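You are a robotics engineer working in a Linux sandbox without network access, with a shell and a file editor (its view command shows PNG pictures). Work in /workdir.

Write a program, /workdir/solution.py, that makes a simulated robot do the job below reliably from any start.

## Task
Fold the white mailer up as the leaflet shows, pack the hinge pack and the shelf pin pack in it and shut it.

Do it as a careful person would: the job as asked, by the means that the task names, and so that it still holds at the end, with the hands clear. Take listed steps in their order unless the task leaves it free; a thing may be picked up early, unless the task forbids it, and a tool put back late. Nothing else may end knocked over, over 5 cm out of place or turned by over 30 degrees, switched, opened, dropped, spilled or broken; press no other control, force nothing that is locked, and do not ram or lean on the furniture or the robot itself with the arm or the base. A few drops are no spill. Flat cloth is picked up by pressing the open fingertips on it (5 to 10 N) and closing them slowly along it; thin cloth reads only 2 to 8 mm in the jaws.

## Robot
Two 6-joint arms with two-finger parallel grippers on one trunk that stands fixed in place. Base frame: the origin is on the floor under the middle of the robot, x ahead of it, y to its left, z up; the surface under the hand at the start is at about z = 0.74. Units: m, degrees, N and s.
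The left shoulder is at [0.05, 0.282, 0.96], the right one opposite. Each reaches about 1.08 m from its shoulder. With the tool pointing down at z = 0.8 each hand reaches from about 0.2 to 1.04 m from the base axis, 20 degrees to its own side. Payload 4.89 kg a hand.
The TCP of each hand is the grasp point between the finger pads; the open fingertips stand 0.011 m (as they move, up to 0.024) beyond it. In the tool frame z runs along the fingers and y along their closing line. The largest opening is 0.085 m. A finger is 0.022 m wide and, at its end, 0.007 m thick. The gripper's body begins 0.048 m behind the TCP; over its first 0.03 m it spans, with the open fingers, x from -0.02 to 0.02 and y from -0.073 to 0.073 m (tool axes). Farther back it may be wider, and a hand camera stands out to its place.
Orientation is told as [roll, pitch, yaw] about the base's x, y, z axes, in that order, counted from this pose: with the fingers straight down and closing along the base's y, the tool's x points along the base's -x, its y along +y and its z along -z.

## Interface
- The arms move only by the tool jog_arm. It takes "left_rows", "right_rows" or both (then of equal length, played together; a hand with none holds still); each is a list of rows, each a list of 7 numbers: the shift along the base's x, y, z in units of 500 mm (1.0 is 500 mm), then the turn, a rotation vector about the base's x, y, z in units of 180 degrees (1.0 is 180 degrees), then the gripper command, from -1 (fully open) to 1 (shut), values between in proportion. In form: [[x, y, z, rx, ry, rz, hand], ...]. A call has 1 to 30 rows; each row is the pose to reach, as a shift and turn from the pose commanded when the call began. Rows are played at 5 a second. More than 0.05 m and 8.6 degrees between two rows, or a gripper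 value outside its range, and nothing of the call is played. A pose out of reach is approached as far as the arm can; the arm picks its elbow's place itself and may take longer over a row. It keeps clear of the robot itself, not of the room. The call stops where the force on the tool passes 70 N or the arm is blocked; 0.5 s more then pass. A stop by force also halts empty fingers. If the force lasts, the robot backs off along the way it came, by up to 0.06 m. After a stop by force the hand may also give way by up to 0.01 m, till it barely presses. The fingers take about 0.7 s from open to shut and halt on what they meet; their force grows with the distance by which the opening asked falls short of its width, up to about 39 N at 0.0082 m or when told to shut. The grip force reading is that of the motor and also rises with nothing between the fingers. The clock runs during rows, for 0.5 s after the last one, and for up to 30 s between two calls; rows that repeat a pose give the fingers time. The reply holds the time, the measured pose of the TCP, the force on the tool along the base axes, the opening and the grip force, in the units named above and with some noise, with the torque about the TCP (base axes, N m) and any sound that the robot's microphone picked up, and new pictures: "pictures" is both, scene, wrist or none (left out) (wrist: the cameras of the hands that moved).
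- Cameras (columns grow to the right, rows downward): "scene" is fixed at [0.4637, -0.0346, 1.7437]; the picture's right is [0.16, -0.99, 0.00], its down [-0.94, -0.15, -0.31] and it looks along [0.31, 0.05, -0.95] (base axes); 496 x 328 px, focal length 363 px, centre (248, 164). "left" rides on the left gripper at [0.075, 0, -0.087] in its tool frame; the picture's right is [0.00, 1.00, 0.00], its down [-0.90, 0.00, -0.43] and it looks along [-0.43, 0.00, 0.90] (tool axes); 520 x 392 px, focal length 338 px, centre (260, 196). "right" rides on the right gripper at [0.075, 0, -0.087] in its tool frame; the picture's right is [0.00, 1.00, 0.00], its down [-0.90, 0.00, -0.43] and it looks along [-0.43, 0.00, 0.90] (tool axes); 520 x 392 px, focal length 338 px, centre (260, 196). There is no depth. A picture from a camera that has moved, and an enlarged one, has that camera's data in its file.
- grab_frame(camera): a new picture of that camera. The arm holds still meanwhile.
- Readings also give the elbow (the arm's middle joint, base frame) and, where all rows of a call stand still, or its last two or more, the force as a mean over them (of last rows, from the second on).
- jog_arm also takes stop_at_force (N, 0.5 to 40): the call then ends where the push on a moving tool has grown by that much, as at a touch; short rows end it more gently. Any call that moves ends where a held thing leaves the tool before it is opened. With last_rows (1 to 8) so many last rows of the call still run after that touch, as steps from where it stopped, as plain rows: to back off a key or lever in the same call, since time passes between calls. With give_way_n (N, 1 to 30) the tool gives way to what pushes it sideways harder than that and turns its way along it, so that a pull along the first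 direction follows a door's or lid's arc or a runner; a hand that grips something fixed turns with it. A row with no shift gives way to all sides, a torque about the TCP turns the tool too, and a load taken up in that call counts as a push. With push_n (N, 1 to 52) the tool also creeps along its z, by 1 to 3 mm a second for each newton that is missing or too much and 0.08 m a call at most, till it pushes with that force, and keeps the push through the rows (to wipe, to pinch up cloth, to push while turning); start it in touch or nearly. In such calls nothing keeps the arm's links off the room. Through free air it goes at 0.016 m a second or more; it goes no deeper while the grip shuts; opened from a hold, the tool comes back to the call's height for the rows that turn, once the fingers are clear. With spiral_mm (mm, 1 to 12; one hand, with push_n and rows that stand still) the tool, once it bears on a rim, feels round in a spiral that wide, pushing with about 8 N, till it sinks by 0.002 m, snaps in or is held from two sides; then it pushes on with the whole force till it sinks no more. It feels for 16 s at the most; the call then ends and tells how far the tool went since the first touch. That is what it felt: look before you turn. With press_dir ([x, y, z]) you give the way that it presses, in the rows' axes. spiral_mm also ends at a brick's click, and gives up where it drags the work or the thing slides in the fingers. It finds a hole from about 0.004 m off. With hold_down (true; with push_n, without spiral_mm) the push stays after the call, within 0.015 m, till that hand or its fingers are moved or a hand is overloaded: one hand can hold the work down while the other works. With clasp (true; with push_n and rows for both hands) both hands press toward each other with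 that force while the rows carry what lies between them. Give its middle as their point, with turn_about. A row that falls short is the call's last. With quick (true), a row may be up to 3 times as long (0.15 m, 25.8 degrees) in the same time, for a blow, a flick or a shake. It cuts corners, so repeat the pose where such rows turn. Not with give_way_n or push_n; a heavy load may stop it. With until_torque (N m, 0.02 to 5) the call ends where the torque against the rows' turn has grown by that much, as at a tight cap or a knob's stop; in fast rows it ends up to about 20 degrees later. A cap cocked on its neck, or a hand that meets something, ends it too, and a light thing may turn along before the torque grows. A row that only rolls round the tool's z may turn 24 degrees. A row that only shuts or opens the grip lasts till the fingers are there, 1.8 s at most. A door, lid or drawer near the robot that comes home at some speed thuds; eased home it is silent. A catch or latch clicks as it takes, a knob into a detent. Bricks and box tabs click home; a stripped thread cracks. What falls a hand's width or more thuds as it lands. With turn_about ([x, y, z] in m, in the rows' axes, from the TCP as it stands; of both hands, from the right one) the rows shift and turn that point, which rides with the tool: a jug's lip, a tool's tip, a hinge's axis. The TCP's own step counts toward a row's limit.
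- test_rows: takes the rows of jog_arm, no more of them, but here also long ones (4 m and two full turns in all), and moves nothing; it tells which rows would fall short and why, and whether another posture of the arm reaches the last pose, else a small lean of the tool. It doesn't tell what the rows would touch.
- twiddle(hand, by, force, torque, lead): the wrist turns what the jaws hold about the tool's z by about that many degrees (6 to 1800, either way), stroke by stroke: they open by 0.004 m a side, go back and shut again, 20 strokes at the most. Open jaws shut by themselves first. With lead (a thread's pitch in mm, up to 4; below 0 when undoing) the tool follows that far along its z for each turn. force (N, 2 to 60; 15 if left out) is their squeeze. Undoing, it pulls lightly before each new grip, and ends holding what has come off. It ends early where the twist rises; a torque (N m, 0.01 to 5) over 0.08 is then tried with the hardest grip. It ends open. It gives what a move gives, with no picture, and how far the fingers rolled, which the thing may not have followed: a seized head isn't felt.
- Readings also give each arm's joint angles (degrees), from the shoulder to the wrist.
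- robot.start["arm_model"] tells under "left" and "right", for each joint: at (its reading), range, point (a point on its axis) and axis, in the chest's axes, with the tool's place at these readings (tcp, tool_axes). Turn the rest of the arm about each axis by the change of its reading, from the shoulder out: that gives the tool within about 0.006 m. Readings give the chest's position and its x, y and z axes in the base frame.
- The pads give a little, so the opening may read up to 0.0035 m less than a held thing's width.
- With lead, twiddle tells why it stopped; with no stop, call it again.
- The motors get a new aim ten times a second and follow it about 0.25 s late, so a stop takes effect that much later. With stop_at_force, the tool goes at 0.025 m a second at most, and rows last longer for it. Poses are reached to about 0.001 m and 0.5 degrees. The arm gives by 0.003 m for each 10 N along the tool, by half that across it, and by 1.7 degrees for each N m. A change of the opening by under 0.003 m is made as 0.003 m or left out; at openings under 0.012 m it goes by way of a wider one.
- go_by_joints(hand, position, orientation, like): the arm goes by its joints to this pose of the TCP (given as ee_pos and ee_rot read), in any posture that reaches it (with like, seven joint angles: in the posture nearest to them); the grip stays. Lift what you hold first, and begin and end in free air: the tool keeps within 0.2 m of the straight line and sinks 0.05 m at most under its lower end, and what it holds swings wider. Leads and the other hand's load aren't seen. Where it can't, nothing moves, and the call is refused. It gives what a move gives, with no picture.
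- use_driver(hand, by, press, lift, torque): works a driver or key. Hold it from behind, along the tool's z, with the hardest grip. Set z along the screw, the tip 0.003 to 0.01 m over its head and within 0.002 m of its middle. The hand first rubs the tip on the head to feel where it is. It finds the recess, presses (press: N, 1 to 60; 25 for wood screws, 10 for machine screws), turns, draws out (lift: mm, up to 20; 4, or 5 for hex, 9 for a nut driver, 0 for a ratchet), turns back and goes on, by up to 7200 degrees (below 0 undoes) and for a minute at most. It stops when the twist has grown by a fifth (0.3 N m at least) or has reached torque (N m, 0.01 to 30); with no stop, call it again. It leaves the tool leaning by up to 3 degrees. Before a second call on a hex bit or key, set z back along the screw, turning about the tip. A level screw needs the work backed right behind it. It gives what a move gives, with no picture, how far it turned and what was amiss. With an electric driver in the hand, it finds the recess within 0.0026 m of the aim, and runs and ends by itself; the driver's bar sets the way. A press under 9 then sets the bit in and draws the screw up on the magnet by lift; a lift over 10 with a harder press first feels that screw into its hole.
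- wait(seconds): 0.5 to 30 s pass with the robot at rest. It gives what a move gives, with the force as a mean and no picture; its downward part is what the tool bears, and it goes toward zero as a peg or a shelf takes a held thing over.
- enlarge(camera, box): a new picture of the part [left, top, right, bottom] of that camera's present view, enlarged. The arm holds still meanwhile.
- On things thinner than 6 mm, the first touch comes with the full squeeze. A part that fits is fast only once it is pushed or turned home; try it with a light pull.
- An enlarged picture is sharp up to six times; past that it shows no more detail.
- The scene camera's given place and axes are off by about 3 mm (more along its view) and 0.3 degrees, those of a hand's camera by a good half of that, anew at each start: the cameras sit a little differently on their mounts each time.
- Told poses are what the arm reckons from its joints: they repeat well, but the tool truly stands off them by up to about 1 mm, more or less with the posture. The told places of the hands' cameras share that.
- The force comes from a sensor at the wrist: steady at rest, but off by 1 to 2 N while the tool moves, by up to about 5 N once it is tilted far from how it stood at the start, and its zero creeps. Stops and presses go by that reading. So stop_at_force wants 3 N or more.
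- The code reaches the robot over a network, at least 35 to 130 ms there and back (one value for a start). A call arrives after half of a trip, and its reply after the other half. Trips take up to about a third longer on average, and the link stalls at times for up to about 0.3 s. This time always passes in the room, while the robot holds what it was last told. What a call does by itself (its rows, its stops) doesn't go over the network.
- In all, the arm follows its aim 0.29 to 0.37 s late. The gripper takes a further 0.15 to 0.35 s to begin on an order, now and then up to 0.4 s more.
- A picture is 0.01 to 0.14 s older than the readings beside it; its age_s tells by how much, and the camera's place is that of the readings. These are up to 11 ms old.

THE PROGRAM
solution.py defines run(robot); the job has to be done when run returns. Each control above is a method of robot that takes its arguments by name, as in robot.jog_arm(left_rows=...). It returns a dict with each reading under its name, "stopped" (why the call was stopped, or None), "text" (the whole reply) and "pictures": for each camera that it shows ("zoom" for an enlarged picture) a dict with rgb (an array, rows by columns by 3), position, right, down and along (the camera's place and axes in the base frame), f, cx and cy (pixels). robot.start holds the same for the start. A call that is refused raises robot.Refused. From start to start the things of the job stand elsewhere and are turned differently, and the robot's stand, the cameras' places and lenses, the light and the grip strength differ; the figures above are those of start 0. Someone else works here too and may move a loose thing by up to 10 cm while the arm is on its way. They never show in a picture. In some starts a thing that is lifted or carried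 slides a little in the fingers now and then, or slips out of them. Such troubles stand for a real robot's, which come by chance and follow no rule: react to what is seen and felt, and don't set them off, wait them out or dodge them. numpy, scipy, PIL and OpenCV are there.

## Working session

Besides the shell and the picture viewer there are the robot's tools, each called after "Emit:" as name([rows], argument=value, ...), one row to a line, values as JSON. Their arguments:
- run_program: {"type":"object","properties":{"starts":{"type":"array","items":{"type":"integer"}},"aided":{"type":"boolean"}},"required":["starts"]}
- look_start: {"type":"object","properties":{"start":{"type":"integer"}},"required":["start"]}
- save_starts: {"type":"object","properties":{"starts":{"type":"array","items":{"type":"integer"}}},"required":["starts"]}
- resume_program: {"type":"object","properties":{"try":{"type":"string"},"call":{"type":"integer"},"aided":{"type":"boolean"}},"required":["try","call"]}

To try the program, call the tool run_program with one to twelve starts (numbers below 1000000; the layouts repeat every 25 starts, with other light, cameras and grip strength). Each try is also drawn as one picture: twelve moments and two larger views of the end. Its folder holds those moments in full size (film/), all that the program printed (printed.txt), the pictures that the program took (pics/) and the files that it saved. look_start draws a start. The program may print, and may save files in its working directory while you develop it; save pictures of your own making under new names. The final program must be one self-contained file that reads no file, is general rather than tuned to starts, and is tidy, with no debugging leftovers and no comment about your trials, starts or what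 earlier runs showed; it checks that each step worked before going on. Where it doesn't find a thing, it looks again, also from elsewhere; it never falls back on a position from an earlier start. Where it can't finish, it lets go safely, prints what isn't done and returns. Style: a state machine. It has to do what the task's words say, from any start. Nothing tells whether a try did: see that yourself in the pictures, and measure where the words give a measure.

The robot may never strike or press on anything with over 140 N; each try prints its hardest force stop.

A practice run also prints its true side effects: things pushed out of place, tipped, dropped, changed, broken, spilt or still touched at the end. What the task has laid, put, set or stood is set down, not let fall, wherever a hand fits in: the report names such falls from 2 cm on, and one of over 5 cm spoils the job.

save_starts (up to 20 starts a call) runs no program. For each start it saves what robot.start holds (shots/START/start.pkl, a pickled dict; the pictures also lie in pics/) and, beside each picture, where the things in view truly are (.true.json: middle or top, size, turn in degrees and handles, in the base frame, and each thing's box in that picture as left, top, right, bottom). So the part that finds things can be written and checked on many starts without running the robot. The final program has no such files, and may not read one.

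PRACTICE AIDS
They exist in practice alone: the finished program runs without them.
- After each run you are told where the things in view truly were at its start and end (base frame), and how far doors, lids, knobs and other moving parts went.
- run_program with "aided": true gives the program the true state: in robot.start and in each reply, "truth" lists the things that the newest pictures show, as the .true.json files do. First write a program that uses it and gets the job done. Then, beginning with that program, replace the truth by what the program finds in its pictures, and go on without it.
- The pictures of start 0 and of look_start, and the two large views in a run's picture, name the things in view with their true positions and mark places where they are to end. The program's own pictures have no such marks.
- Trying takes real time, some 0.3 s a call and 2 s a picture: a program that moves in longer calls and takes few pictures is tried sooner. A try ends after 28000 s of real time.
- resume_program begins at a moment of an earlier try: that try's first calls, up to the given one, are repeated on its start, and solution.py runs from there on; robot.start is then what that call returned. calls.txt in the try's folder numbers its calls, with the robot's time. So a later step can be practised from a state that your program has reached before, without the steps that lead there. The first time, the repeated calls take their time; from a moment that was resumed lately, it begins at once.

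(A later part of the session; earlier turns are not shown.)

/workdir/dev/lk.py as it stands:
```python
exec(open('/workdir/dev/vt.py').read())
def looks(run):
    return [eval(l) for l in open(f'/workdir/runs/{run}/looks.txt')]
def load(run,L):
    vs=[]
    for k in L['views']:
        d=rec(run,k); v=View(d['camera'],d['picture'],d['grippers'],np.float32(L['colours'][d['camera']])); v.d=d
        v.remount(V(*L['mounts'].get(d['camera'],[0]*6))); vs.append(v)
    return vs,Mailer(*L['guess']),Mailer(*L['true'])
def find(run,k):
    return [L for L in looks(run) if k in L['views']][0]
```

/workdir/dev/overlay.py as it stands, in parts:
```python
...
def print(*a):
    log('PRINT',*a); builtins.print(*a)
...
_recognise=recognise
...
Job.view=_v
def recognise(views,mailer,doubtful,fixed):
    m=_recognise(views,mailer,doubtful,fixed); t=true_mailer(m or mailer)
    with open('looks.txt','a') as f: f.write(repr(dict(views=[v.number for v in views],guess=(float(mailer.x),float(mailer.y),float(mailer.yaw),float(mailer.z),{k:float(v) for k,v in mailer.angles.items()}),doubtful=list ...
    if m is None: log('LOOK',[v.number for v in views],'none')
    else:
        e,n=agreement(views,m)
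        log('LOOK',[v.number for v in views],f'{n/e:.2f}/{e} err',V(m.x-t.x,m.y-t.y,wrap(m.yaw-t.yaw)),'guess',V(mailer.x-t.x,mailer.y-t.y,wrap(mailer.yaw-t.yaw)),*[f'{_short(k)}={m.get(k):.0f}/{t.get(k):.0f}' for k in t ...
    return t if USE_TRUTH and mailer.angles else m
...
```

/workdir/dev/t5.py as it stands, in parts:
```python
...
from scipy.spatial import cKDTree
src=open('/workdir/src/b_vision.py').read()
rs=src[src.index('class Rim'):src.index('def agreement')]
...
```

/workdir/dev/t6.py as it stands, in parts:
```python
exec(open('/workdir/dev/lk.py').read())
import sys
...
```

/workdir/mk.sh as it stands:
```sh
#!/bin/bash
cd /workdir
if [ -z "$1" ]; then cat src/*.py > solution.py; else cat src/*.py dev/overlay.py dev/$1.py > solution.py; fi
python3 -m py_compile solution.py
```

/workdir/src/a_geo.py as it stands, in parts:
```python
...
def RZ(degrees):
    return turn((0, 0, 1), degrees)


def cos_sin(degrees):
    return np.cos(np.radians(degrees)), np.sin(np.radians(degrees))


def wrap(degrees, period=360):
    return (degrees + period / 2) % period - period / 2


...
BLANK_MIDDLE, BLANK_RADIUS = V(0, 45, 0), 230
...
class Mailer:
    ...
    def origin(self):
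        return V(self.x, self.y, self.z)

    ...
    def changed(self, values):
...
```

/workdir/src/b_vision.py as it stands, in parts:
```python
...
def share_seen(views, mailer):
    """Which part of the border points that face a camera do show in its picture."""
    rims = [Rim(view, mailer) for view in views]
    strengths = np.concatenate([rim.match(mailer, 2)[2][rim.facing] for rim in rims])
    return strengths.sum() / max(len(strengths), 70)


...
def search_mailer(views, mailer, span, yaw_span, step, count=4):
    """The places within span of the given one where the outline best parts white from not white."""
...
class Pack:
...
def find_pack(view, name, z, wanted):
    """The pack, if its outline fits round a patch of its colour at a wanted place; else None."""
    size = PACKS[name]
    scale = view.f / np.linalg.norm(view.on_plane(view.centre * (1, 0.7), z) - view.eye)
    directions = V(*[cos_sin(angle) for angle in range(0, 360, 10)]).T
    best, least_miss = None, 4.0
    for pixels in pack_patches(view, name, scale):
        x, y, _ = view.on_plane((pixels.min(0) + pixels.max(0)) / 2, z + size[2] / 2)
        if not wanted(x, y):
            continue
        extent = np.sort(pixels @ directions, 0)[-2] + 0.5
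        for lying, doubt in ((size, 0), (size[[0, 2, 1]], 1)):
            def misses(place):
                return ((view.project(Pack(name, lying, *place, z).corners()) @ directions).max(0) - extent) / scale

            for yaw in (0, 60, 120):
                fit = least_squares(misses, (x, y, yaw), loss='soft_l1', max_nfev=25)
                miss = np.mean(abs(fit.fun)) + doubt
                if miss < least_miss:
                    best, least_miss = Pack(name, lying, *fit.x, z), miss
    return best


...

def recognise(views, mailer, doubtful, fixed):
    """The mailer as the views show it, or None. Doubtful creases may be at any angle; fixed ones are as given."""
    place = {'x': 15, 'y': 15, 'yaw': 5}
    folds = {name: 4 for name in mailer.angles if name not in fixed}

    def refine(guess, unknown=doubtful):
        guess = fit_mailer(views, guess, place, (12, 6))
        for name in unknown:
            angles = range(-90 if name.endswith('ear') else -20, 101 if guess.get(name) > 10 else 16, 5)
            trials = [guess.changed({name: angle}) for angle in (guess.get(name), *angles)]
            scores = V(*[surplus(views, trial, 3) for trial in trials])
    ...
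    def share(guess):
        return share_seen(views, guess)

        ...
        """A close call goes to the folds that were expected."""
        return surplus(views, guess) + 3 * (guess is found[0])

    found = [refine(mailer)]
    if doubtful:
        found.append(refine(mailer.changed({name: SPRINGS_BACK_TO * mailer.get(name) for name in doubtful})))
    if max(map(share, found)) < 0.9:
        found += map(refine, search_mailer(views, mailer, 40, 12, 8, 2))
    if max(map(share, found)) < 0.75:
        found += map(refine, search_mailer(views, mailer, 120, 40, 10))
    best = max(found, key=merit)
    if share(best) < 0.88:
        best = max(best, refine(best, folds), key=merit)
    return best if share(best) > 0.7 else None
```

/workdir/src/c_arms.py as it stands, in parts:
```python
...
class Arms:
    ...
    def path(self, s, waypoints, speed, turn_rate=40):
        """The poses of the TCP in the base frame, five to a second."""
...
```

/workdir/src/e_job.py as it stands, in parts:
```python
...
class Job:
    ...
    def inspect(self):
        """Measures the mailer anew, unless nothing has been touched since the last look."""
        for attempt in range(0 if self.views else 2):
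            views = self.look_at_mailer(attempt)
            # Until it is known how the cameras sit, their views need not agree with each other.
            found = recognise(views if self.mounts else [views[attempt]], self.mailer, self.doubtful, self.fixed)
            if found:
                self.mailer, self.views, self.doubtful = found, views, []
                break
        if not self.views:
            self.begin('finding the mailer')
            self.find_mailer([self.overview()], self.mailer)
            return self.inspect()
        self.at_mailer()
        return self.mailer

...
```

View /workdir/pics/m.png

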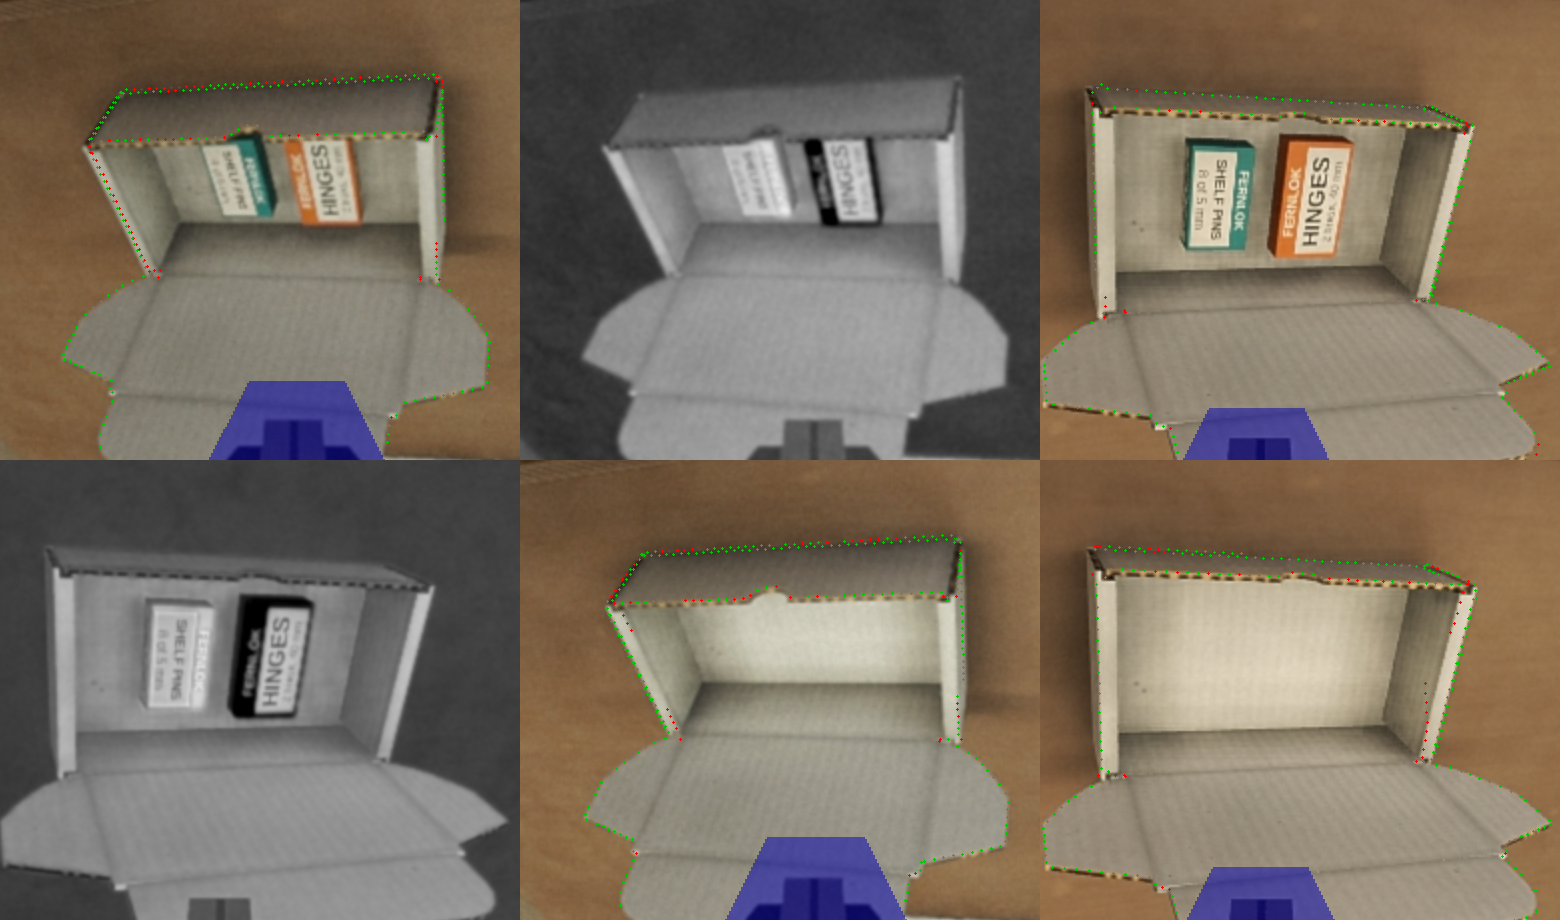

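```bash
cd /workdir && cat > dev/t9.py <<'EOF'
exec(open('/workdir/dev/lk.py').read())
import sys,os
from multiprocessing import Pool
src=open('/workdir/src/b_vision.py').read(); exec(src[src.index('def recognise'):].replace('return best if share(best) > 0.7 else None','return best'))
def one(a):
    i,(run,L)=a; vs,g,t=load(run,L); r=np.random.default_rng(i); an=r.uniform(0,360)
    if not L['mounts']: vs=vs[:1]
    g=g.changed({'x':g.x+190*cos_sin(an)[0],'y':g.y+190*cos_sin(an)[1]}) if i%2 else g.changed({'yaw':g.yaw+r.choice([-90,90,180])})
    m=recognise(vs,g,L['doubtful'],set(L['fixed']))
    return share_seen(vs,m),np.hypot(m.x-t.x,m.y-t.y),wrap(m.yaw-t.yaw),run,L['views']
jobs=[(os.path.basename(r),L) for p in sys.argv[1:] for r in sorted(glob.glob('/workdir/runs/'+p+'_*')) if os.path.exists(r+'/looks.txt') for L in looks(os.path.basename(r))][::2]
with Pool(2) as p: R=p.map(one,list(enumerate(jobs)))
W=sorted([r for r in R if r[1]>10 or abs(r[2])>8],reverse=True); print(len(R),len(W))
for r in W[:8]: print('%.2f %.0f %.0f'%r[:3],*r[3:])
EOF
time timeout 570 python3 dev/t9.py 068
```

```text
65 57
0.85 2 179 068_start82 [47, 48]
0.79 1 -180 068_start79 [41, 42]
0.74 3 180 068_start76 [12]
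0.67 5 180 068_start81 [13]
0.67 0 180 068_start75 [31, 32]
0.64 66 90 068_start79 [61, 62]
0.64 2 180 068_start77 [46, 47]
0.63 1 180 068_start45 [28, 29]
real	3m11.715s
user	5m44.579s
sys	0m0.882s
```

```bash
cd /workdir && python3 - <<'EOF'
p='src/b_vision.py'; s=open(p).read()
s=s.replace('''def recognise(views, mailer, doubtful, fixed):
    """The mailer as the views show it, or None. Doubtful creases may be at any angle; fixed ones are as given."""
''','''def recognise(views, mailer, doubtful, fixed, least_share=0.7):
    """The mailer as the views show it, or None. Doubtful creases may be at any angle; fixed ones are as given."""
''')
s=s.replace('''    if max(map(share, found)) < 0.75:
        found += map(refine, search_mailer(views, mailer, 120, 40, 10))
''','''    if max(map(share, found)) < 0.8:
        found += map(refine, search_mailer(views, mailer, 120, 40 if mailer.angles else 180, 10))
''')
s=s.replace("return best if share(best) > 0.7 else None","return best if share(best) > least_share else None")
open(p,'w').write(s)
p='src/e_job.py'; s=open(p).read()
s=s.replace("""            found = recognise(views if self.mounts else [views[attempt]], self.mailer, self.doubtful, self.fixed)
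""","""            found = recognise(views if self.mounts else [views[attempt]], self.mailer, self.doubtful, self.fixed,
                              least_share=(0.7, 0.62)[attempt])
""")
open(p,'w').write(s)
p='dev/overlay.py'; s=open(p).read()
s=s.replace("def recognise(views,mailer,doubtful,fixed):\n    m=_recognise(views,mailer,doubtful,fixed)","def recognise(views,mailer,doubtful,fixed,**k):\n    m=_recognise(views,mailer,doubtful,fixed,**k)")
open(p,'w').write(s)
EOF
cat > dev/t10.py <<'EOF'
exec(open('/workdir/dev/lk.py').read())
import sys,os
from multiprocessing import Pool
def one(a):
    i,(run,L)=a; vs,g,t=load(run,L); vs=vs[:1]; t0=time.process_time()
    x,y,_=g.origin()+2*RZ(g.yaw)@BLANK_MIDDLE*(i%2)
    m=recognise(vs,g.changed({'yaw':g.yaw+180,'x':x,'y':y}),[],set())
    return 'none' if m is None else 'ok' if np.hypot(m.x-t.x,m.y-t.y)<8 and abs(wrap(m.yaw-t.yaw))<3 else 'WRONG%.2f'%share_seen(vs,m),time.process_time()-t0
jobs=[(os.path.basename(r),L) for p in sys.argv[1:] for r in sorted(glob.glob('/workdir/runs/'+p+'_*')) if os.path.exists(r+'/looks.txt') for L in looks(os.path.basename(r)) if not L['mounts']]
with Pool(2) as p: R=p.map(one,list(enumerate(jobs)))
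from collections import Counter
print(Counter(r[0] for r in R),max(r[1] for r in R))
EOF
python3 dev/t10.py 068; ls pics | head -40; ls runs/001*/pics 2>/dev/null | head
```

```text
Counter({'ok': 41}) 1.3338587499999974
a.png
blank.png
leaf.png
m.png
m0.png
m1.png
s0.png
```

View /workdir/pics/leaf.png

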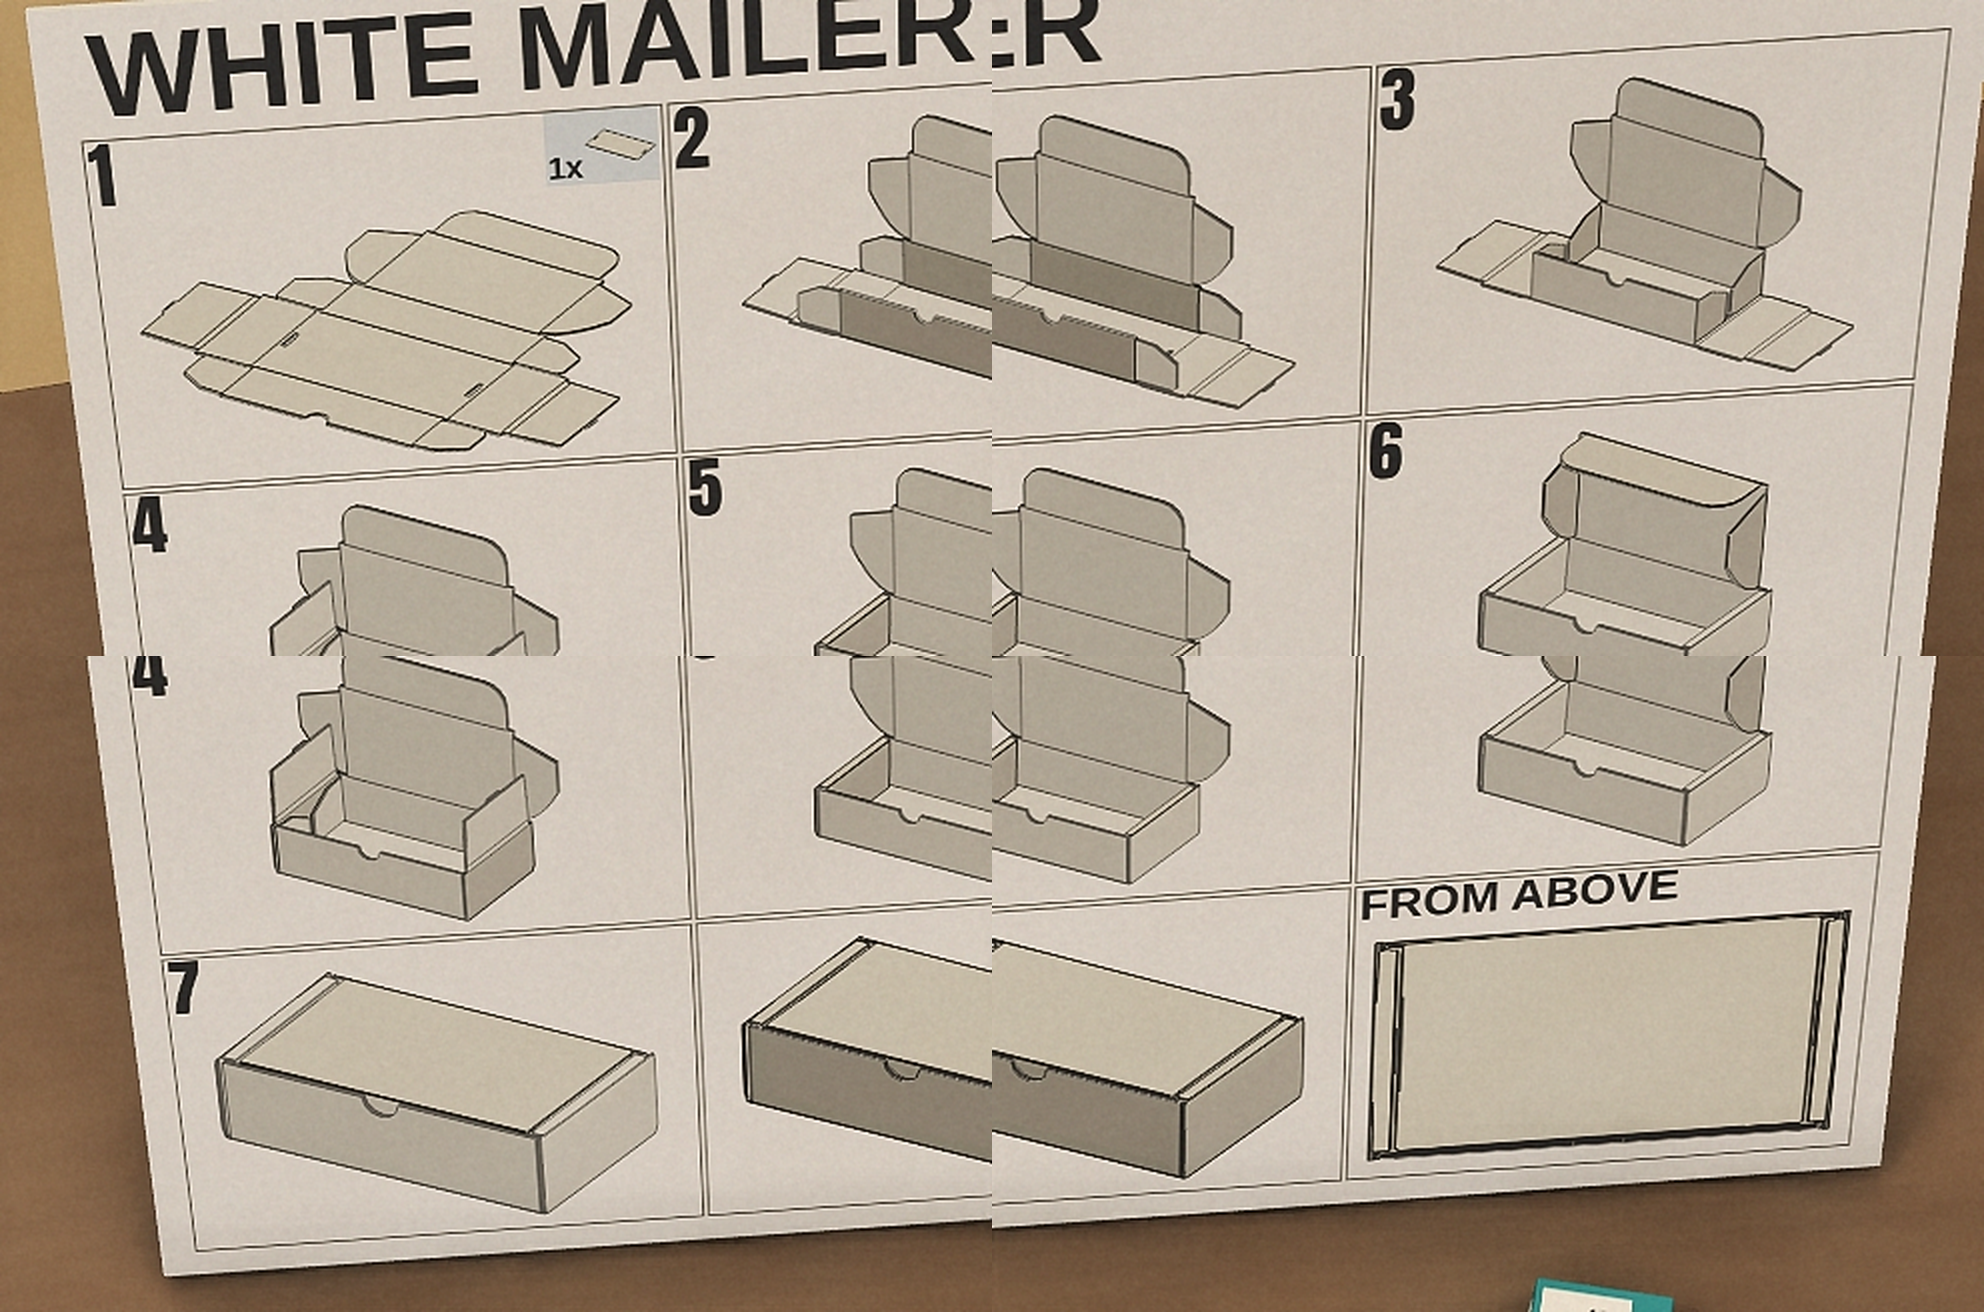

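```bash
cd /workdir && ./mk.sh && python3 -m pyflakes solution.py 2>&1 | head; awk 'length>120' solution.py | wc -l; grep -nE 'truth|open\(|pickle|TODO|debug|trial run|start [0-9]' solution.py; wc -l solution.py; cp solution.py keep_v1.py
```

```text
python3.13: No module named pyflakes
0
1547 solution.py
```

Emit:
run_program(starts=[1008,1009,1010,1011,1012,1013,1014,1015,1016,1017])

```text
start 1008: the program ran to its end; ended at 557 s after 264 calls; force stops 0; side effects: none; picture: runs/069_start1008/film.png
truly, at the start (base frame, m): white mailer middle [0.732, -0.091, 0.741], turned -68.0 degrees; hinge pack middle [0.882, 0.115, 0.749], turned -54.0 degrees; white mailer inside top [0.736, -0.09, 0.743], turned -68.0 degrees; shelf pin pack middle [0.764, -0.37, 0.749], turned 83.0 degrees; white mailer left inner wall middle [0.664, 0.08, 0.741], turned to 0.0 degrees (shut 90.0, open 0.0); white mailer left wall top middle [0.675, 0.053, 0.741], turned to -0.0 degrees (shut 90.0, open 0.0); white mailer left outer wall middle [0.686, 0.025, 0.741], turned to -0.0 degrees (shut 90.0, open 0.0); white mailer left back ear middle [0.76, 0.046, 0.741], turned to 0.0 degrees (shut 90.0, open 0.0); white mailer left front ear middle [0.618, -0.01, 0.741], turned to -0.0 degrees (shut 90.0, open 0.0); white mailer right front ear middle [0.704, -0.228, 0.741], turned to -0.0 degrees (shut 90.0, open 0.0); white mailer left lid wing middle [0.837, 0.065, 0.741], turned to 0.0 degrees (shut 90.0, open 0.0); white mailer front wall middle [0.66, -0.12, 0.741], turned to 0.0 degrees (shut 90.0, open 0.0); white mailer right wall top middle [0.789, -0.235, 0.741], turned to -0.0 degrees (shut 90.0, open 0.0); white mailer right outer wall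 middle [0.778, -0.207, 0.741], turned to -0.0 degrees (shut 90.0, open 0.0); white mailer right inner wall middle [0.8, -0.262, 0.741], turned to 0.0 degrees (shut 90.0, open 0.0); white mailer back wall middle [0.805, -0.062, 0.741], turned to -0.0 degrees (shut 90.0, open 0.0)
truly, at the end (base frame, m): white mailer middle [0.641, 0.011, 0.741], turned -91.0 degrees; shelf pin pack middle [0.645, -0.017, 0.752], turned -1.0 degrees; white mailer right wall top middle [0.638, -0.084, 0.794], turned to 92.1 degrees (shut 90.0, open 0.0); white mailer lid middle [0.641, 0.011, 0.792], turned to 91.2 degrees (shut 90.0, open 0.0); white mailer right lid wing middle [0.639, -0.074, 0.773], turned to 95.5 degrees (shut 90.0, open 0.0); white mailer right inner wall middle [0.638, -0.08, 0.769], turned to 87.1 degrees (shut 90.0, open 0.0); white mailer right outer wall middle [0.638, -0.087, 0.768], turned to 89.5 degrees (shut 90.0, open 0.0); white mailer left wall top middle [0.643, 0.107, 0.794], turned to 93.9 degrees (shut 90.0, open 0.0); white mailer front wall middle [0.589, 0.013, 0.768], turned to 89.0 degrees (shut 90.0, open 0.0); white mailer tuck flap middle [0.592, 0.013, 0.767], turned to 88.3 degrees (shut 90.0, open 0.0); white mailer left front ear middle [0.614, 0.107, 0.767], turned to 89.4 degrees (shut 90.0, open 0.0); white mailer back wall middle [0.692, 0.01, 0.768], turned to 91.4 degrees (shut 90.0, open 0.0); white mailer left lid wing middle [0.643, 0.096, 0.773], turned to 95.9 degrees (shut 90.0, open 0.0); white mailer left inner wall middle [0.643, 0.103, 0.768], turned to 85.3 degrees (shut 90.0, open 0.0); white mailer left outer wall middle [0.643, 0.11, 0.768], turned to 89.5 degrees (shut 90.0, open 0.0)
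truly, parts that move: white mailer left inner wall turns from 90 (shut) to 0 (open) degrees: 0 at the start, 0 to 108.8 on the way, 85.3 at the end; white mailer left wall top turns from 90 (shut) to 0 (open) degrees: -0 at the start, -0 to 98.7 on the way, 93.9 at the end; white mailer left outer wall turns from 90 (shut) to 0 (open) degrees: -0 at the start, -0 to 90.5 on the way, 89.5 at the end; white mailer left back ear turns from 90 (shut) to 0 (open) degrees: 0 at the start, -7.4 to 164.6 on the way, 89.4 at the end; white mailer left front ear turns from 90 (shut) to 0 (open) degrees: -0 at the start, -41.2 to 161.9 on the way, 89.4 at the end; white mailer right front ear turns from 90 (shut) to 0 (open) degrees: -0 at the start, -41.2 to 164.2 on the way, 89.4 at the end; white mailer left lid wing turns from 90 (shut) to 0 (open) degrees: 0 at the start, 0 to 164.8 on the way, 95.9 at the end; white mailer front wall turns from 90 (shut) to 0 (open) degrees: 0 at the start, -2.1 to 150 on the way, 89 at the end
In "make_room", the hinge pack is not between the fingers.
In "pack", the shelf pin pack is not between the fingers.
The mailer is folded, packed and shut.

start 1009: the program ran to its end; ended at 570 s after 255 calls; force stops 0; side effects: none; picture: runs/069_start1009/film.png
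truly, at the start (base frame, m): white mailer middle [0.766, 0.036, 0.741], turned 79.0 degrees; hinge pack middle [0.827, 0.521, 0.749], turned -104.0 degrees; white mailer inside top [0.762, 0.037, 0.743], turned 79.0 degrees; shelf pin pack middle [0.986, -0.082, 0.749], turned -33.0 degrees; white mailer right lid wing middle [0.635, 0.171, 0.741], turned to 0.0 degrees (shut 90.0, open 0.0); white mailer right back ear middle [0.714, 0.166, 0.741], turned to 0.0 degrees (shut 90.0, open 0.0); white mailer right inner wall middle [0.802, 0.217, 0.741], turned to 0.0 degrees (shut 90.0, open 0.0); white mailer right wall top middle [0.797, 0.188, 0.741], turned to -0.0 degrees (shut 90.0, open 0.0); white mailer right outer wall middle [0.791, 0.159, 0.741], turned to -0.0 degrees (shut 90.0, open 0.0); white mailer lid middle [0.615, 0.067, 0.741], turned to -0.0 degrees (shut 90.0, open 0.0); white mailer tuck flap middle [0.543, 0.081, 0.741], turned to -0.0 degrees (shut 90.0, open 0.0); white mailer back wall middle [0.69, 0.052, 0.741], turned to -0.0 degrees (shut 90.0, open 0.0); white mailer right front ear middle [0.864, 0.136, 0.741], turned to -0.0 degrees (shut 90.0, open 0.0); white mailer left lid wing middle [0.593, -0.037, 0.741], turned to 0.0 degrees (shut 90.0, open 0.0); white mailer front wall middle [0.843, 0.021, 0.741], turned to 0.0 degrees (shut 90.0, open 0.0); white mailer left back ear middle [0.668, -0.064, 0.741], turned to 0.0 degrees (shut 90.0, open 0.0)
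truly, at the end (base frame, m): white mailer middle [0.646, 0.003, 0.741], turned -89.0 degrees; shelf pin pack middle [0.651, -0.027, 0.752], turned 1.0 degrees; white mailer right wall top middle [0.648, -0.092, 0.794], turned to 92.0 degrees (shut 90.0, open 0.0); white mailer lid middle [0.646, 0.003, 0.792], turned to 91.4 degrees (shut 90.0, open 0.0); white mailer right lid wing middle [0.649, -0.082, 0.773], turned to 95.0 degrees (shut 90.0, open 0.0); white mailer right inner wall middle [0.648, -0.088, 0.769], turned to 87.2 degrees (shut 90.0, open 0.0); white mailer right outer wall middle [0.648, -0.095, 0.768], turned to 89.5 degrees (shut 90.0, open 0.0); white mailer left wall top middle [0.644, 0.098, 0.794], turned to 93.3 degrees (shut 90.0, open 0.0); white mailer front wall middle [0.594, 0.002, 0.768], turned to 89.2 degrees (shut 90.0, open 0.0); white mailer tuck flap middle [0.597, 0.002, 0.767], turned to 88.1 degrees (shut 90.0, open 0.0); white mailer left front ear middle [0.614, 0.097, 0.767], turned to 89.4 degrees (shut 90.0, open 0.0); white mailer back wall middle [0.697, 0.004, 0.768], turned to 91.3 degrees (shut 90.0, open 0.0); white mailer left lid wing middle [0.645, 0.088, 0.773], turned to 96.2 degrees (shut 90.0, open 0.0); white mailer left inner wall middle [0.644, 0.094, 0.768], turned to 85.9 degrees (shut 90.0, open 0.0); white mailer left outer wall middle [0.644, 0.102, 0.768], turned to 89.5 degrees (shut 90.0, open 0.0)
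truly, parts that move: white mailer right lid wing turns from 90 (shut) to 0 (open) degrees: 0 at the start, 0 to 162.6 on the way, 95 at the end; white mailer right back ear turns from 90 (shut) to 0 (open) degrees: 0 at the start, -5.7 to 161.8 on the way, 89.4 at the end; white mailer right inner wall turns from 90 (shut) to 0 (open) degrees: 0 at the start, 0 to 109.1 on the way, 87.2 at the end; white mailer right wall top turns from 90 (shut) to 0 (open) degrees: -0 at the start, -0 to 98.9 on the way, 92 at the end; white mailer right outer wall turns from 90 (shut) to 0 (open) degrees: -0 at the start, -0 to 90.5 on the way, 89.5 at the end; white mailer lid turns from 90 (shut) to 0 (open) degrees: -0 at the start, -28.1 to 91.4 on the way, 91.4 at the end; white mailer tuck flap turns from 90 (shut) to 0 (open) degrees: -0 at the start, -3 to 114.8 on the way, 88.1 at the end; white mailer back wall turns from 90 (shut) to 0 (open) degrees: -0 at the start, -0.1 to 137.4 on the way, 91.3 at the end
The mailer is folded, packed and shut.

start 1010: the program ran to its end; ended at 559 s after 266 calls; force stops 0; side effects: none; picture: runs/069_start1010/film.png
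truly, at the start (base frame, m): white mailer middle [0.719, 0.004, 0.741], turned 155.0 degrees; hinge pack middle [0.785, 0.171, 0.749], turned 74.0 degrees; white mailer inside top [0.717, 0.001, 0.743], turned 155.0 degrees; shelf pin pack middle [0.896, -0.317, 0.749], turned -169.0 degrees; white mailer tuck flap middle [0.621, -0.201, 0.741], turned to -0.0 degrees (shut 90.0, open 0.0); white mailer lid middle [0.653, -0.135, 0.741], turned to -0.0 degrees (shut 90.0, open 0.0); white mailer left lid wing middle [0.748, -0.182, 0.741], turned to 0.0 degrees (shut 90.0, open 0.0); white mailer right front ear middle [0.646, 0.124, 0.741], turned to -0.0 degrees (shut 90.0, open 0.0); white mailer back wall middle [0.686, -0.066, 0.741], turned to -0.0 degrees (shut 90.0, open 0.0); white mailer right lid wing middle [0.557, -0.09, 0.741], turned to 0.0 degrees (shut 90.0, open 0.0); white mailer left back ear middle [0.792, -0.115, 0.741], turned to 0.0 degrees (shut 90.0, open 0.0); white mailer front wall middle [0.753, 0.074, 0.741], turned to 0.0 degrees (shut 90.0, open 0.0); white mailer right back ear middle [0.58, -0.015, 0.741], turned to 0.0 degrees (shut 90.0, open 0.0); white mailer right wall top middle [0.579, 0.071, 0.741], turned to -0.0 degrees (shut 90.0, open 0.0); white mailer right outer wall middle [0.606, 0.058, 0.741], turned to -0.0 degrees (shut 90.0, open 0.0); white mailer right inner wall middle [0.553, 0.083, 0.741], turned to -0.0 degrees (shut 90.0, open 0.0)
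truly, at the end (base frame, m): white mailer middle [0.644, -0.003, 0.741], turned -92.0 degrees; shelf pin pack middle [0.648, -0.033, 0.752], turned 177.0 degrees; white mailer right wall top middle [0.64, -0.098, 0.794], turned to 92.2 degrees (shut 90.0, open 0.0); white mailer lid middle [0.645, -0.003, 0.792], turned to 91.3 degrees (shut 90.0, open 0.0); white mailer right lid wing middle [0.641, -0.089, 0.773], turned to 93.2 degrees (shut 90.0, open 0.0); white mailer right inner wall middle [0.64, -0.094, 0.769], turned to 87.0 degrees (shut 90.0, open 0.0); white mailer right outer wall middle [0.64, -0.101, 0.768], turned to 89.5 degrees (shut 90.0, open 0.0); white mailer left wall top middle [0.649, 0.092, 0.794], turned to 93.7 degrees (shut 90.0, open 0.0); white mailer front wall middle [0.593, -0.001, 0.768], turned to 89.1 degrees (shut 90.0, open 0.0); white mailer tuck flap middle [0.596, -0.001, 0.767], turned to 88.2 degrees (shut 90.0, open 0.0); white mailer left front ear middle [0.619, 0.093, 0.767], turned to 89.4 degrees (shut 90.0, open 0.0); white mailer back wall middle [0.695, -0.005, 0.768], turned to 91.3 degrees (shut 90.0, open 0.0); white mailer left lid wing middle [0.649, 0.082, 0.773], turned to 96.7 degrees (shut 90.0, open 0.0); white mailer left inner wall middle [0.648, 0.088, 0.768], turned to 85.5 degrees (shut 90.0, open 0.0); white mailer left outer wall middle [0.649, 0.096, 0.768], turned to 89.5 degrees (shut 90.0, open 0.0)
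truly, parts that move: white mailer tuck flap turns from 90 (shut) to 0 (open) degrees: -0 at the start, -5.2 to 119.8 on the way, 88.2 at the end; white mailer lid turns from 90 (shut) to 0 (open) degrees: -0 at the start, -29 to 91.3 on the way, 91.3 at the end; white mailer left lid wing turns from 90 (shut) to 0 (open) degrees: 0 at the start, 0 to 165.5 on the way, 96.7 at the end; white mailer right front ear turns from 90 (shut) to 0 (open) degrees: -0 at the start, -43.2 to 165 on the way, 89.4 at the end; white mailer back wall turns from 90 (shut) to 0 (open) degrees: -0 at the start, -0 to 137.7 on the way, 91.3 at the end; white mailer right lid wing turns from 90 (shut) to 0 (open) degrees: 0 at the start, 0 to 159.9 on the way, 93.2 at the end; white mailer left back ear turns from 90 (shut) to 0 (open) degrees: 0 at the start, -6.3 to 163.4 on the way, 89.4 at the end; white mailer front wall turns from 90 (shut) to 0 (open) degrees: 0 at the start, -2.2 to 150.5 on the way, 89.1 at the end
In "pack", the shelf pin pack is no longer where it was.
The mailer is folded, packed and shut.

start 1011: the program ran to its end; ended at 579 s after 273 calls; force stops 0; side effects: none; picture: runs/069_start1011/film.png
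truly, at the start (base frame, m): white mailer middle [0.734, -0.09, 0.741], turned 118.0 degrees; hinge pack middle [0.693, 0.184, 0.749], turned -161.0 degrees; white mailer inside top [0.731, -0.092, 0.743], turned 118.0 degrees; shelf pin pack middle [0.791, -0.346, 0.749], turned -9.0 degrees; white mailer left lid wing middle [0.647, -0.256, 0.741], turned to 0.0 degrees (shut 90.0, open 0.0); white mailer left back ear middle [0.722, -0.229, 0.741], turned to 0.0 degrees (shut 90.0, open 0.0); white mailer tuck flap middle [0.534, -0.197, 0.741], turned to -0.0 degrees (shut 90.0, open 0.0); white mailer right inner wall middle [0.648, 0.072, 0.741], turned to 0.0 degrees (shut 90.0, open 0.0); white mailer right wall top middle [0.661, 0.047, 0.741], turned to 0.0 degrees (shut 90.0, open 0.0); white mailer lid middle [0.598, -0.162, 0.741], turned to -0.0 degrees (shut 90.0, open 0.0); white mailer right outer wall middle [0.675, 0.02, 0.741], turned to -0.0 degrees (shut 90.0, open 0.0); white mailer right front ear middle [0.747, 0.05, 0.741], turned to -0.0 degrees (shut 90.0, open 0.0); white mailer right back ear middle [0.612, -0.022, 0.741], turned to 0.0 degrees (shut 90.0, open 0.0); white mailer left inner wall middle [0.821, -0.252, 0.741], turned to -0.0 degrees (shut 90.0, open 0.0); white mailer left wall top middle [0.807, -0.227, 0.741], turned to -0.0 degrees (shut 90.0, open 0.0); white mailer back wall middle [0.665, -0.127, 0.741], turned to -0.0 degrees (shut 90.0, open 0.0)
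truly, at the end (base frame, m): white mailer middle [0.644, -0.001, 0.741], turned -93.0 degrees; white mailer right wall top middle [0.64, -0.096, 0.794], turned to 92.0 degrees (shut 90.0, open 0.0); white mailer lid middle [0.645, -0.001, 0.792], turned to 91.2 degrees (shut 90.0, open 0.0); white mailer right lid wing middle [0.641, -0.086, 0.773], turned to 95.8 degrees (shut 90.0, open 0.0); white mailer right inner wall middle [0.64, -0.093, 0.769], turned to 87.2 degrees (shut 90.0, open 0.0); white mailer right outer wall middle [0.64, -0.1, 0.768], turned to 89.5 degrees (shut 90.0, open 0.0); white mailer left wall top middle [0.649, 0.094, 0.794], turned to 93.6 degrees (shut 90.0, open 0.0); white mailer front wall middle [0.593, 0.001, 0.768], turned to 89.0 degrees (shut 90.0, open 0.0); white mailer tuck flap middle [0.596, 0.001, 0.767], turned to 88.3 degrees (shut 90.0, open 0.0); white mailer left front ear middle [0.619, 0.095, 0.767], turned to 89.4 degrees (shut 90.0, open 0.0); white mailer back wall middle [0.695, -0.004, 0.768], turned to 91.4 degrees (shut 90.0, open 0.0); white mailer left lid wing middle [0.649, 0.084, 0.773], turned to 95.8 degrees (shut 90.0, open 0.0); white mailer left inner wall middle [0.649, 0.09, 0.768], turned to 85.6 degrees (shut 90.0, open 0.0); white mailer left outer wall middle [0.649, 0.097, 0.768], turned to 89.5 degrees (shut 90.0, open 0.0)
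truly, parts that move: white mailer left lid wing turns from 90 (shut) to 0 (open) degrees: 0 at the start, 0 to 163.8 on the way, 95.8 at the end; white mailer left back ear turns from 90 (shut) to 0 (open) degrees: 0 at the start, -5.3 to 160.5 on the way, 89.4 at the end; white mailer tuck flap turns from 90 (shut) to 0 (open) degrees: -0 at the start, -3.6 to 119.3 on the way, 88.3 at the end; white mailer right inner wall turns from 90 (shut) to 0 (open) degrees: 0 at the start, 0 to 108.9 on the way, 87.2 at the end; white mailer right wall top turns from 90 (shut) to 0 (open) degrees: 0 at the start, 0 to 98.5 on the way, 92 at the end; white mailer lid turns from 90 (shut) to 0 (open) degrees: -0 at the start, -28.8 to 91.2 on the way, 91.2 at the end; white mailer right outer wall turns from 90 (shut) to 0 (open) degrees: -0 at the start, -0 to 90.5 on the way, 89.5 at the end; white mailer right front ear turns from 90 (shut) to 0 (open) degrees: -0 at the start, -33.1 to 164.7 on the way, 89.4 at the end
The mailer is folded, packed and shut.

start 1012: the program ran to its end; ended at 601 s after 274 calls; force stops 0; side effects: none; picture: runs/069_start1012/film.png
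truly, at the start (base frame, m): white mailer middle [0.885, -0.054, 0.741], turned 96.0 degrees; hinge pack middle [0.834, 0.224, 0.749], turned 30.0 degrees; white mailer inside top [0.881, -0.054, 0.743], turned 96.0 degrees; shelf pin pack middle [0.883, -0.341, 0.749], turned -64.0 degrees; white mailer left lid wing middle [0.743, -0.176, 0.741], turned to 0.0 degrees (shut 90.0, open 0.0); white mailer left back ear middle [0.822, -0.178, 0.741], turned to 0.0 degrees (shut 90.0, open 0.0); white mailer right lid wing middle [0.72, 0.035, 0.741], turned to 0.0 degrees (shut 90.0, open 0.0); white mailer tuck flap middle [0.66, -0.078, 0.741], turned to -0.0 degrees (shut 90.0, open 0.0); white mailer lid middle [0.732, -0.07, 0.741], turned to -0.0 degrees (shut 90.0, open 0.0); white mailer left inner wall middle [0.905, -0.236, 0.741], turned to -0.0 degrees (shut 90.0, open 0.0); white mailer left wall top middle [0.902, -0.208, 0.741], turned to -0.0 degrees (shut 90.0, open 0.0); white mailer left outer wall middle [0.899, -0.178, 0.741], turned to -0.0 degrees (shut 90.0, open 0.0); white mailer back wall middle [0.808, -0.062, 0.741], turned to -0.0 degrees (shut 90.0, open 0.0); white mailer right back ear middle [0.797, 0.055, 0.741], turned to 0.0 degrees (shut 90.0, open 0.0); white mailer right inner wall middle [0.866, 0.129, 0.741], turned to 0.0 degrees (shut 90.0, open 0.0); white mailer left front ear middle [0.974, -0.162, 0.741], turned to -0.0 degrees (shut 90.0, open 0.0)
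truly, at the end (base frame, m): white mailer middle [0.768, 0.0, 0.741], turned -90.0 degrees; white mailer right wall top middle [0.767, -0.095, 0.794], turned to 91.2 degrees (shut 90.0, open 0.0); white mailer lid middle [0.768, 0.0, 0.792], turned to 91.3 degrees (shut 90.0, open 0.0); white mailer right lid wing middle [0.768, -0.085, 0.773], turned to 94.8 degrees (shut 90.0, open 0.0); white mailer right inner wall middle [0.767, -0.091, 0.769], turned to 88.1 degrees (shut 90.0, open 0.0); white mailer right outer wall middle [0.767, -0.098, 0.768], turned to 89.5 degrees (shut 90.0, open 0.0); white mailer left wall top middle [0.769, 0.095, 0.794], turned to 92.0 degrees (shut 90.0, open 0.0); white mailer front wall middle [0.716, 0.001, 0.768], turned to 89.1 degrees (shut 90.0, open 0.0); white mailer tuck flap middle [0.719, 0.0, 0.767], turned to 88.2 degrees (shut 90.0, open 0.0); white mailer left front ear middle [0.739, 0.095, 0.767], turned to 89.4 degrees (shut 90.0, open 0.0); white mailer back wall middle [0.819, 0.0, 0.768], turned to 91.4 degrees (shut 90.0, open 0.0); white mailer left lid wing middle [0.769, 0.085, 0.773], turned to 95.7 degrees (shut 90.0, open 0.0); white mailer left inner wall middle [0.769, 0.091, 0.769], turned to 87.2 degrees (shut 90.0, open 0.0); white mailer left outer wall middle [0.769, 0.099, 0.768], turned to 89.5 degrees (shut 90.0, open 0.0)
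truly, parts that move: white mailer left lid wing turns from 90 (shut) to 0 (open) degrees: 0 at the start, 0 to 163.4 on the way, 95.7 at the end; white mailer left back ear turns from 90 (shut) to 0 (open) degrees: 0 at the start, -6.3 to 160.9 on the way, 89.4 at the end; white mailer right lid wing turns from 90 (shut) to 0 (open) degrees: 0 at the start, 0 to 162.1 on the way, 94.8 at the end; white mailer tuck flap turns from 90 (shut) to 0 (open) degrees: -0 at the start, -4.5 to 116.6 on the way, 88.2 at the end; white mailer lid turns from 90 (shut) to 0 (open) degrees: -0 at the start, -29.6 to 91.3 on the way, 91.3 at the end; white mailer left inner wall turns from 90 (shut) to 0 (open) degrees: -0 at the start, -0 to 109.2 on the way, 87.2 at the end; white mailer left wall top turns from 90 (shut) to 0 (open) degrees: -0 at the start, -0 to 98.8 on the way, 92 at the end; white mailer left outer wall turns from 90 (shut) to 0 (open) degrees: -0 at the start, -0 to 90.5 on the way, 89.5 at the end
The mailer is folded, packed and shut.

start 1013: the program ran to its end; ended at 541 s after 262 calls; force stops 0; side effects: none; picture: runs/069_start1013/film.png
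truly, at the start (base frame, m): white mailer middle [0.737, 0.029, 0.741], turned -81.0 degrees; hinge pack middle [0.849, 0.255, 0.749], turned 135.0 degrees; white mailer inside top [0.741, 0.03, 0.743], turned -81.0 degrees; shelf pin pack middle [0.965, -0.186, 0.749], turned 160.0 degrees; white mailer left inner wall middle [0.709, 0.211, 0.741], turned to 0.0 degrees (shut 90.0, open 0.0); white mailer left wall top middle [0.714, 0.182, 0.741], turned to -0.0 degrees (shut 90.0, open 0.0); white mailer left front ear middle [0.644, 0.133, 0.741], turned to -0.0 degrees (shut 90.0, open 0.0); white mailer left outer wall middle [0.718, 0.152, 0.741], turned to -0.0 degrees (shut 90.0, open 0.0); white mailer right front ear middle [0.679, -0.099, 0.741], turned to -0.0 degrees (shut 90.0, open 0.0); white mailer left back ear middle [0.795, 0.156, 0.741], turned to 0.0 degrees (shut 90.0, open 0.0); white mailer right inner wall middle [0.765, -0.153, 0.741], turned to 0.0 degrees (shut 90.0, open 0.0); white mailer right wall top middle [0.761, -0.124, 0.741], turned to -0.0 degrees (shut 90.0, open 0.0); white mailer right outer wall middle [0.756, -0.095, 0.741], turned to -0.0 degrees (shut 90.0, open 0.0); white mailer front wall middle [0.66, 0.017, 0.741], turned to 0.0 degrees (shut 90.0, open 0.0); white mailer left lid wing middle [0.874, 0.157, 0.741], turned to 0.0 degrees (shut 90.0, open 0.0); white mailer right back ear middle [0.831, -0.075, 0.741], turned to 0.0 degrees (shut 90.0, open 0.0)
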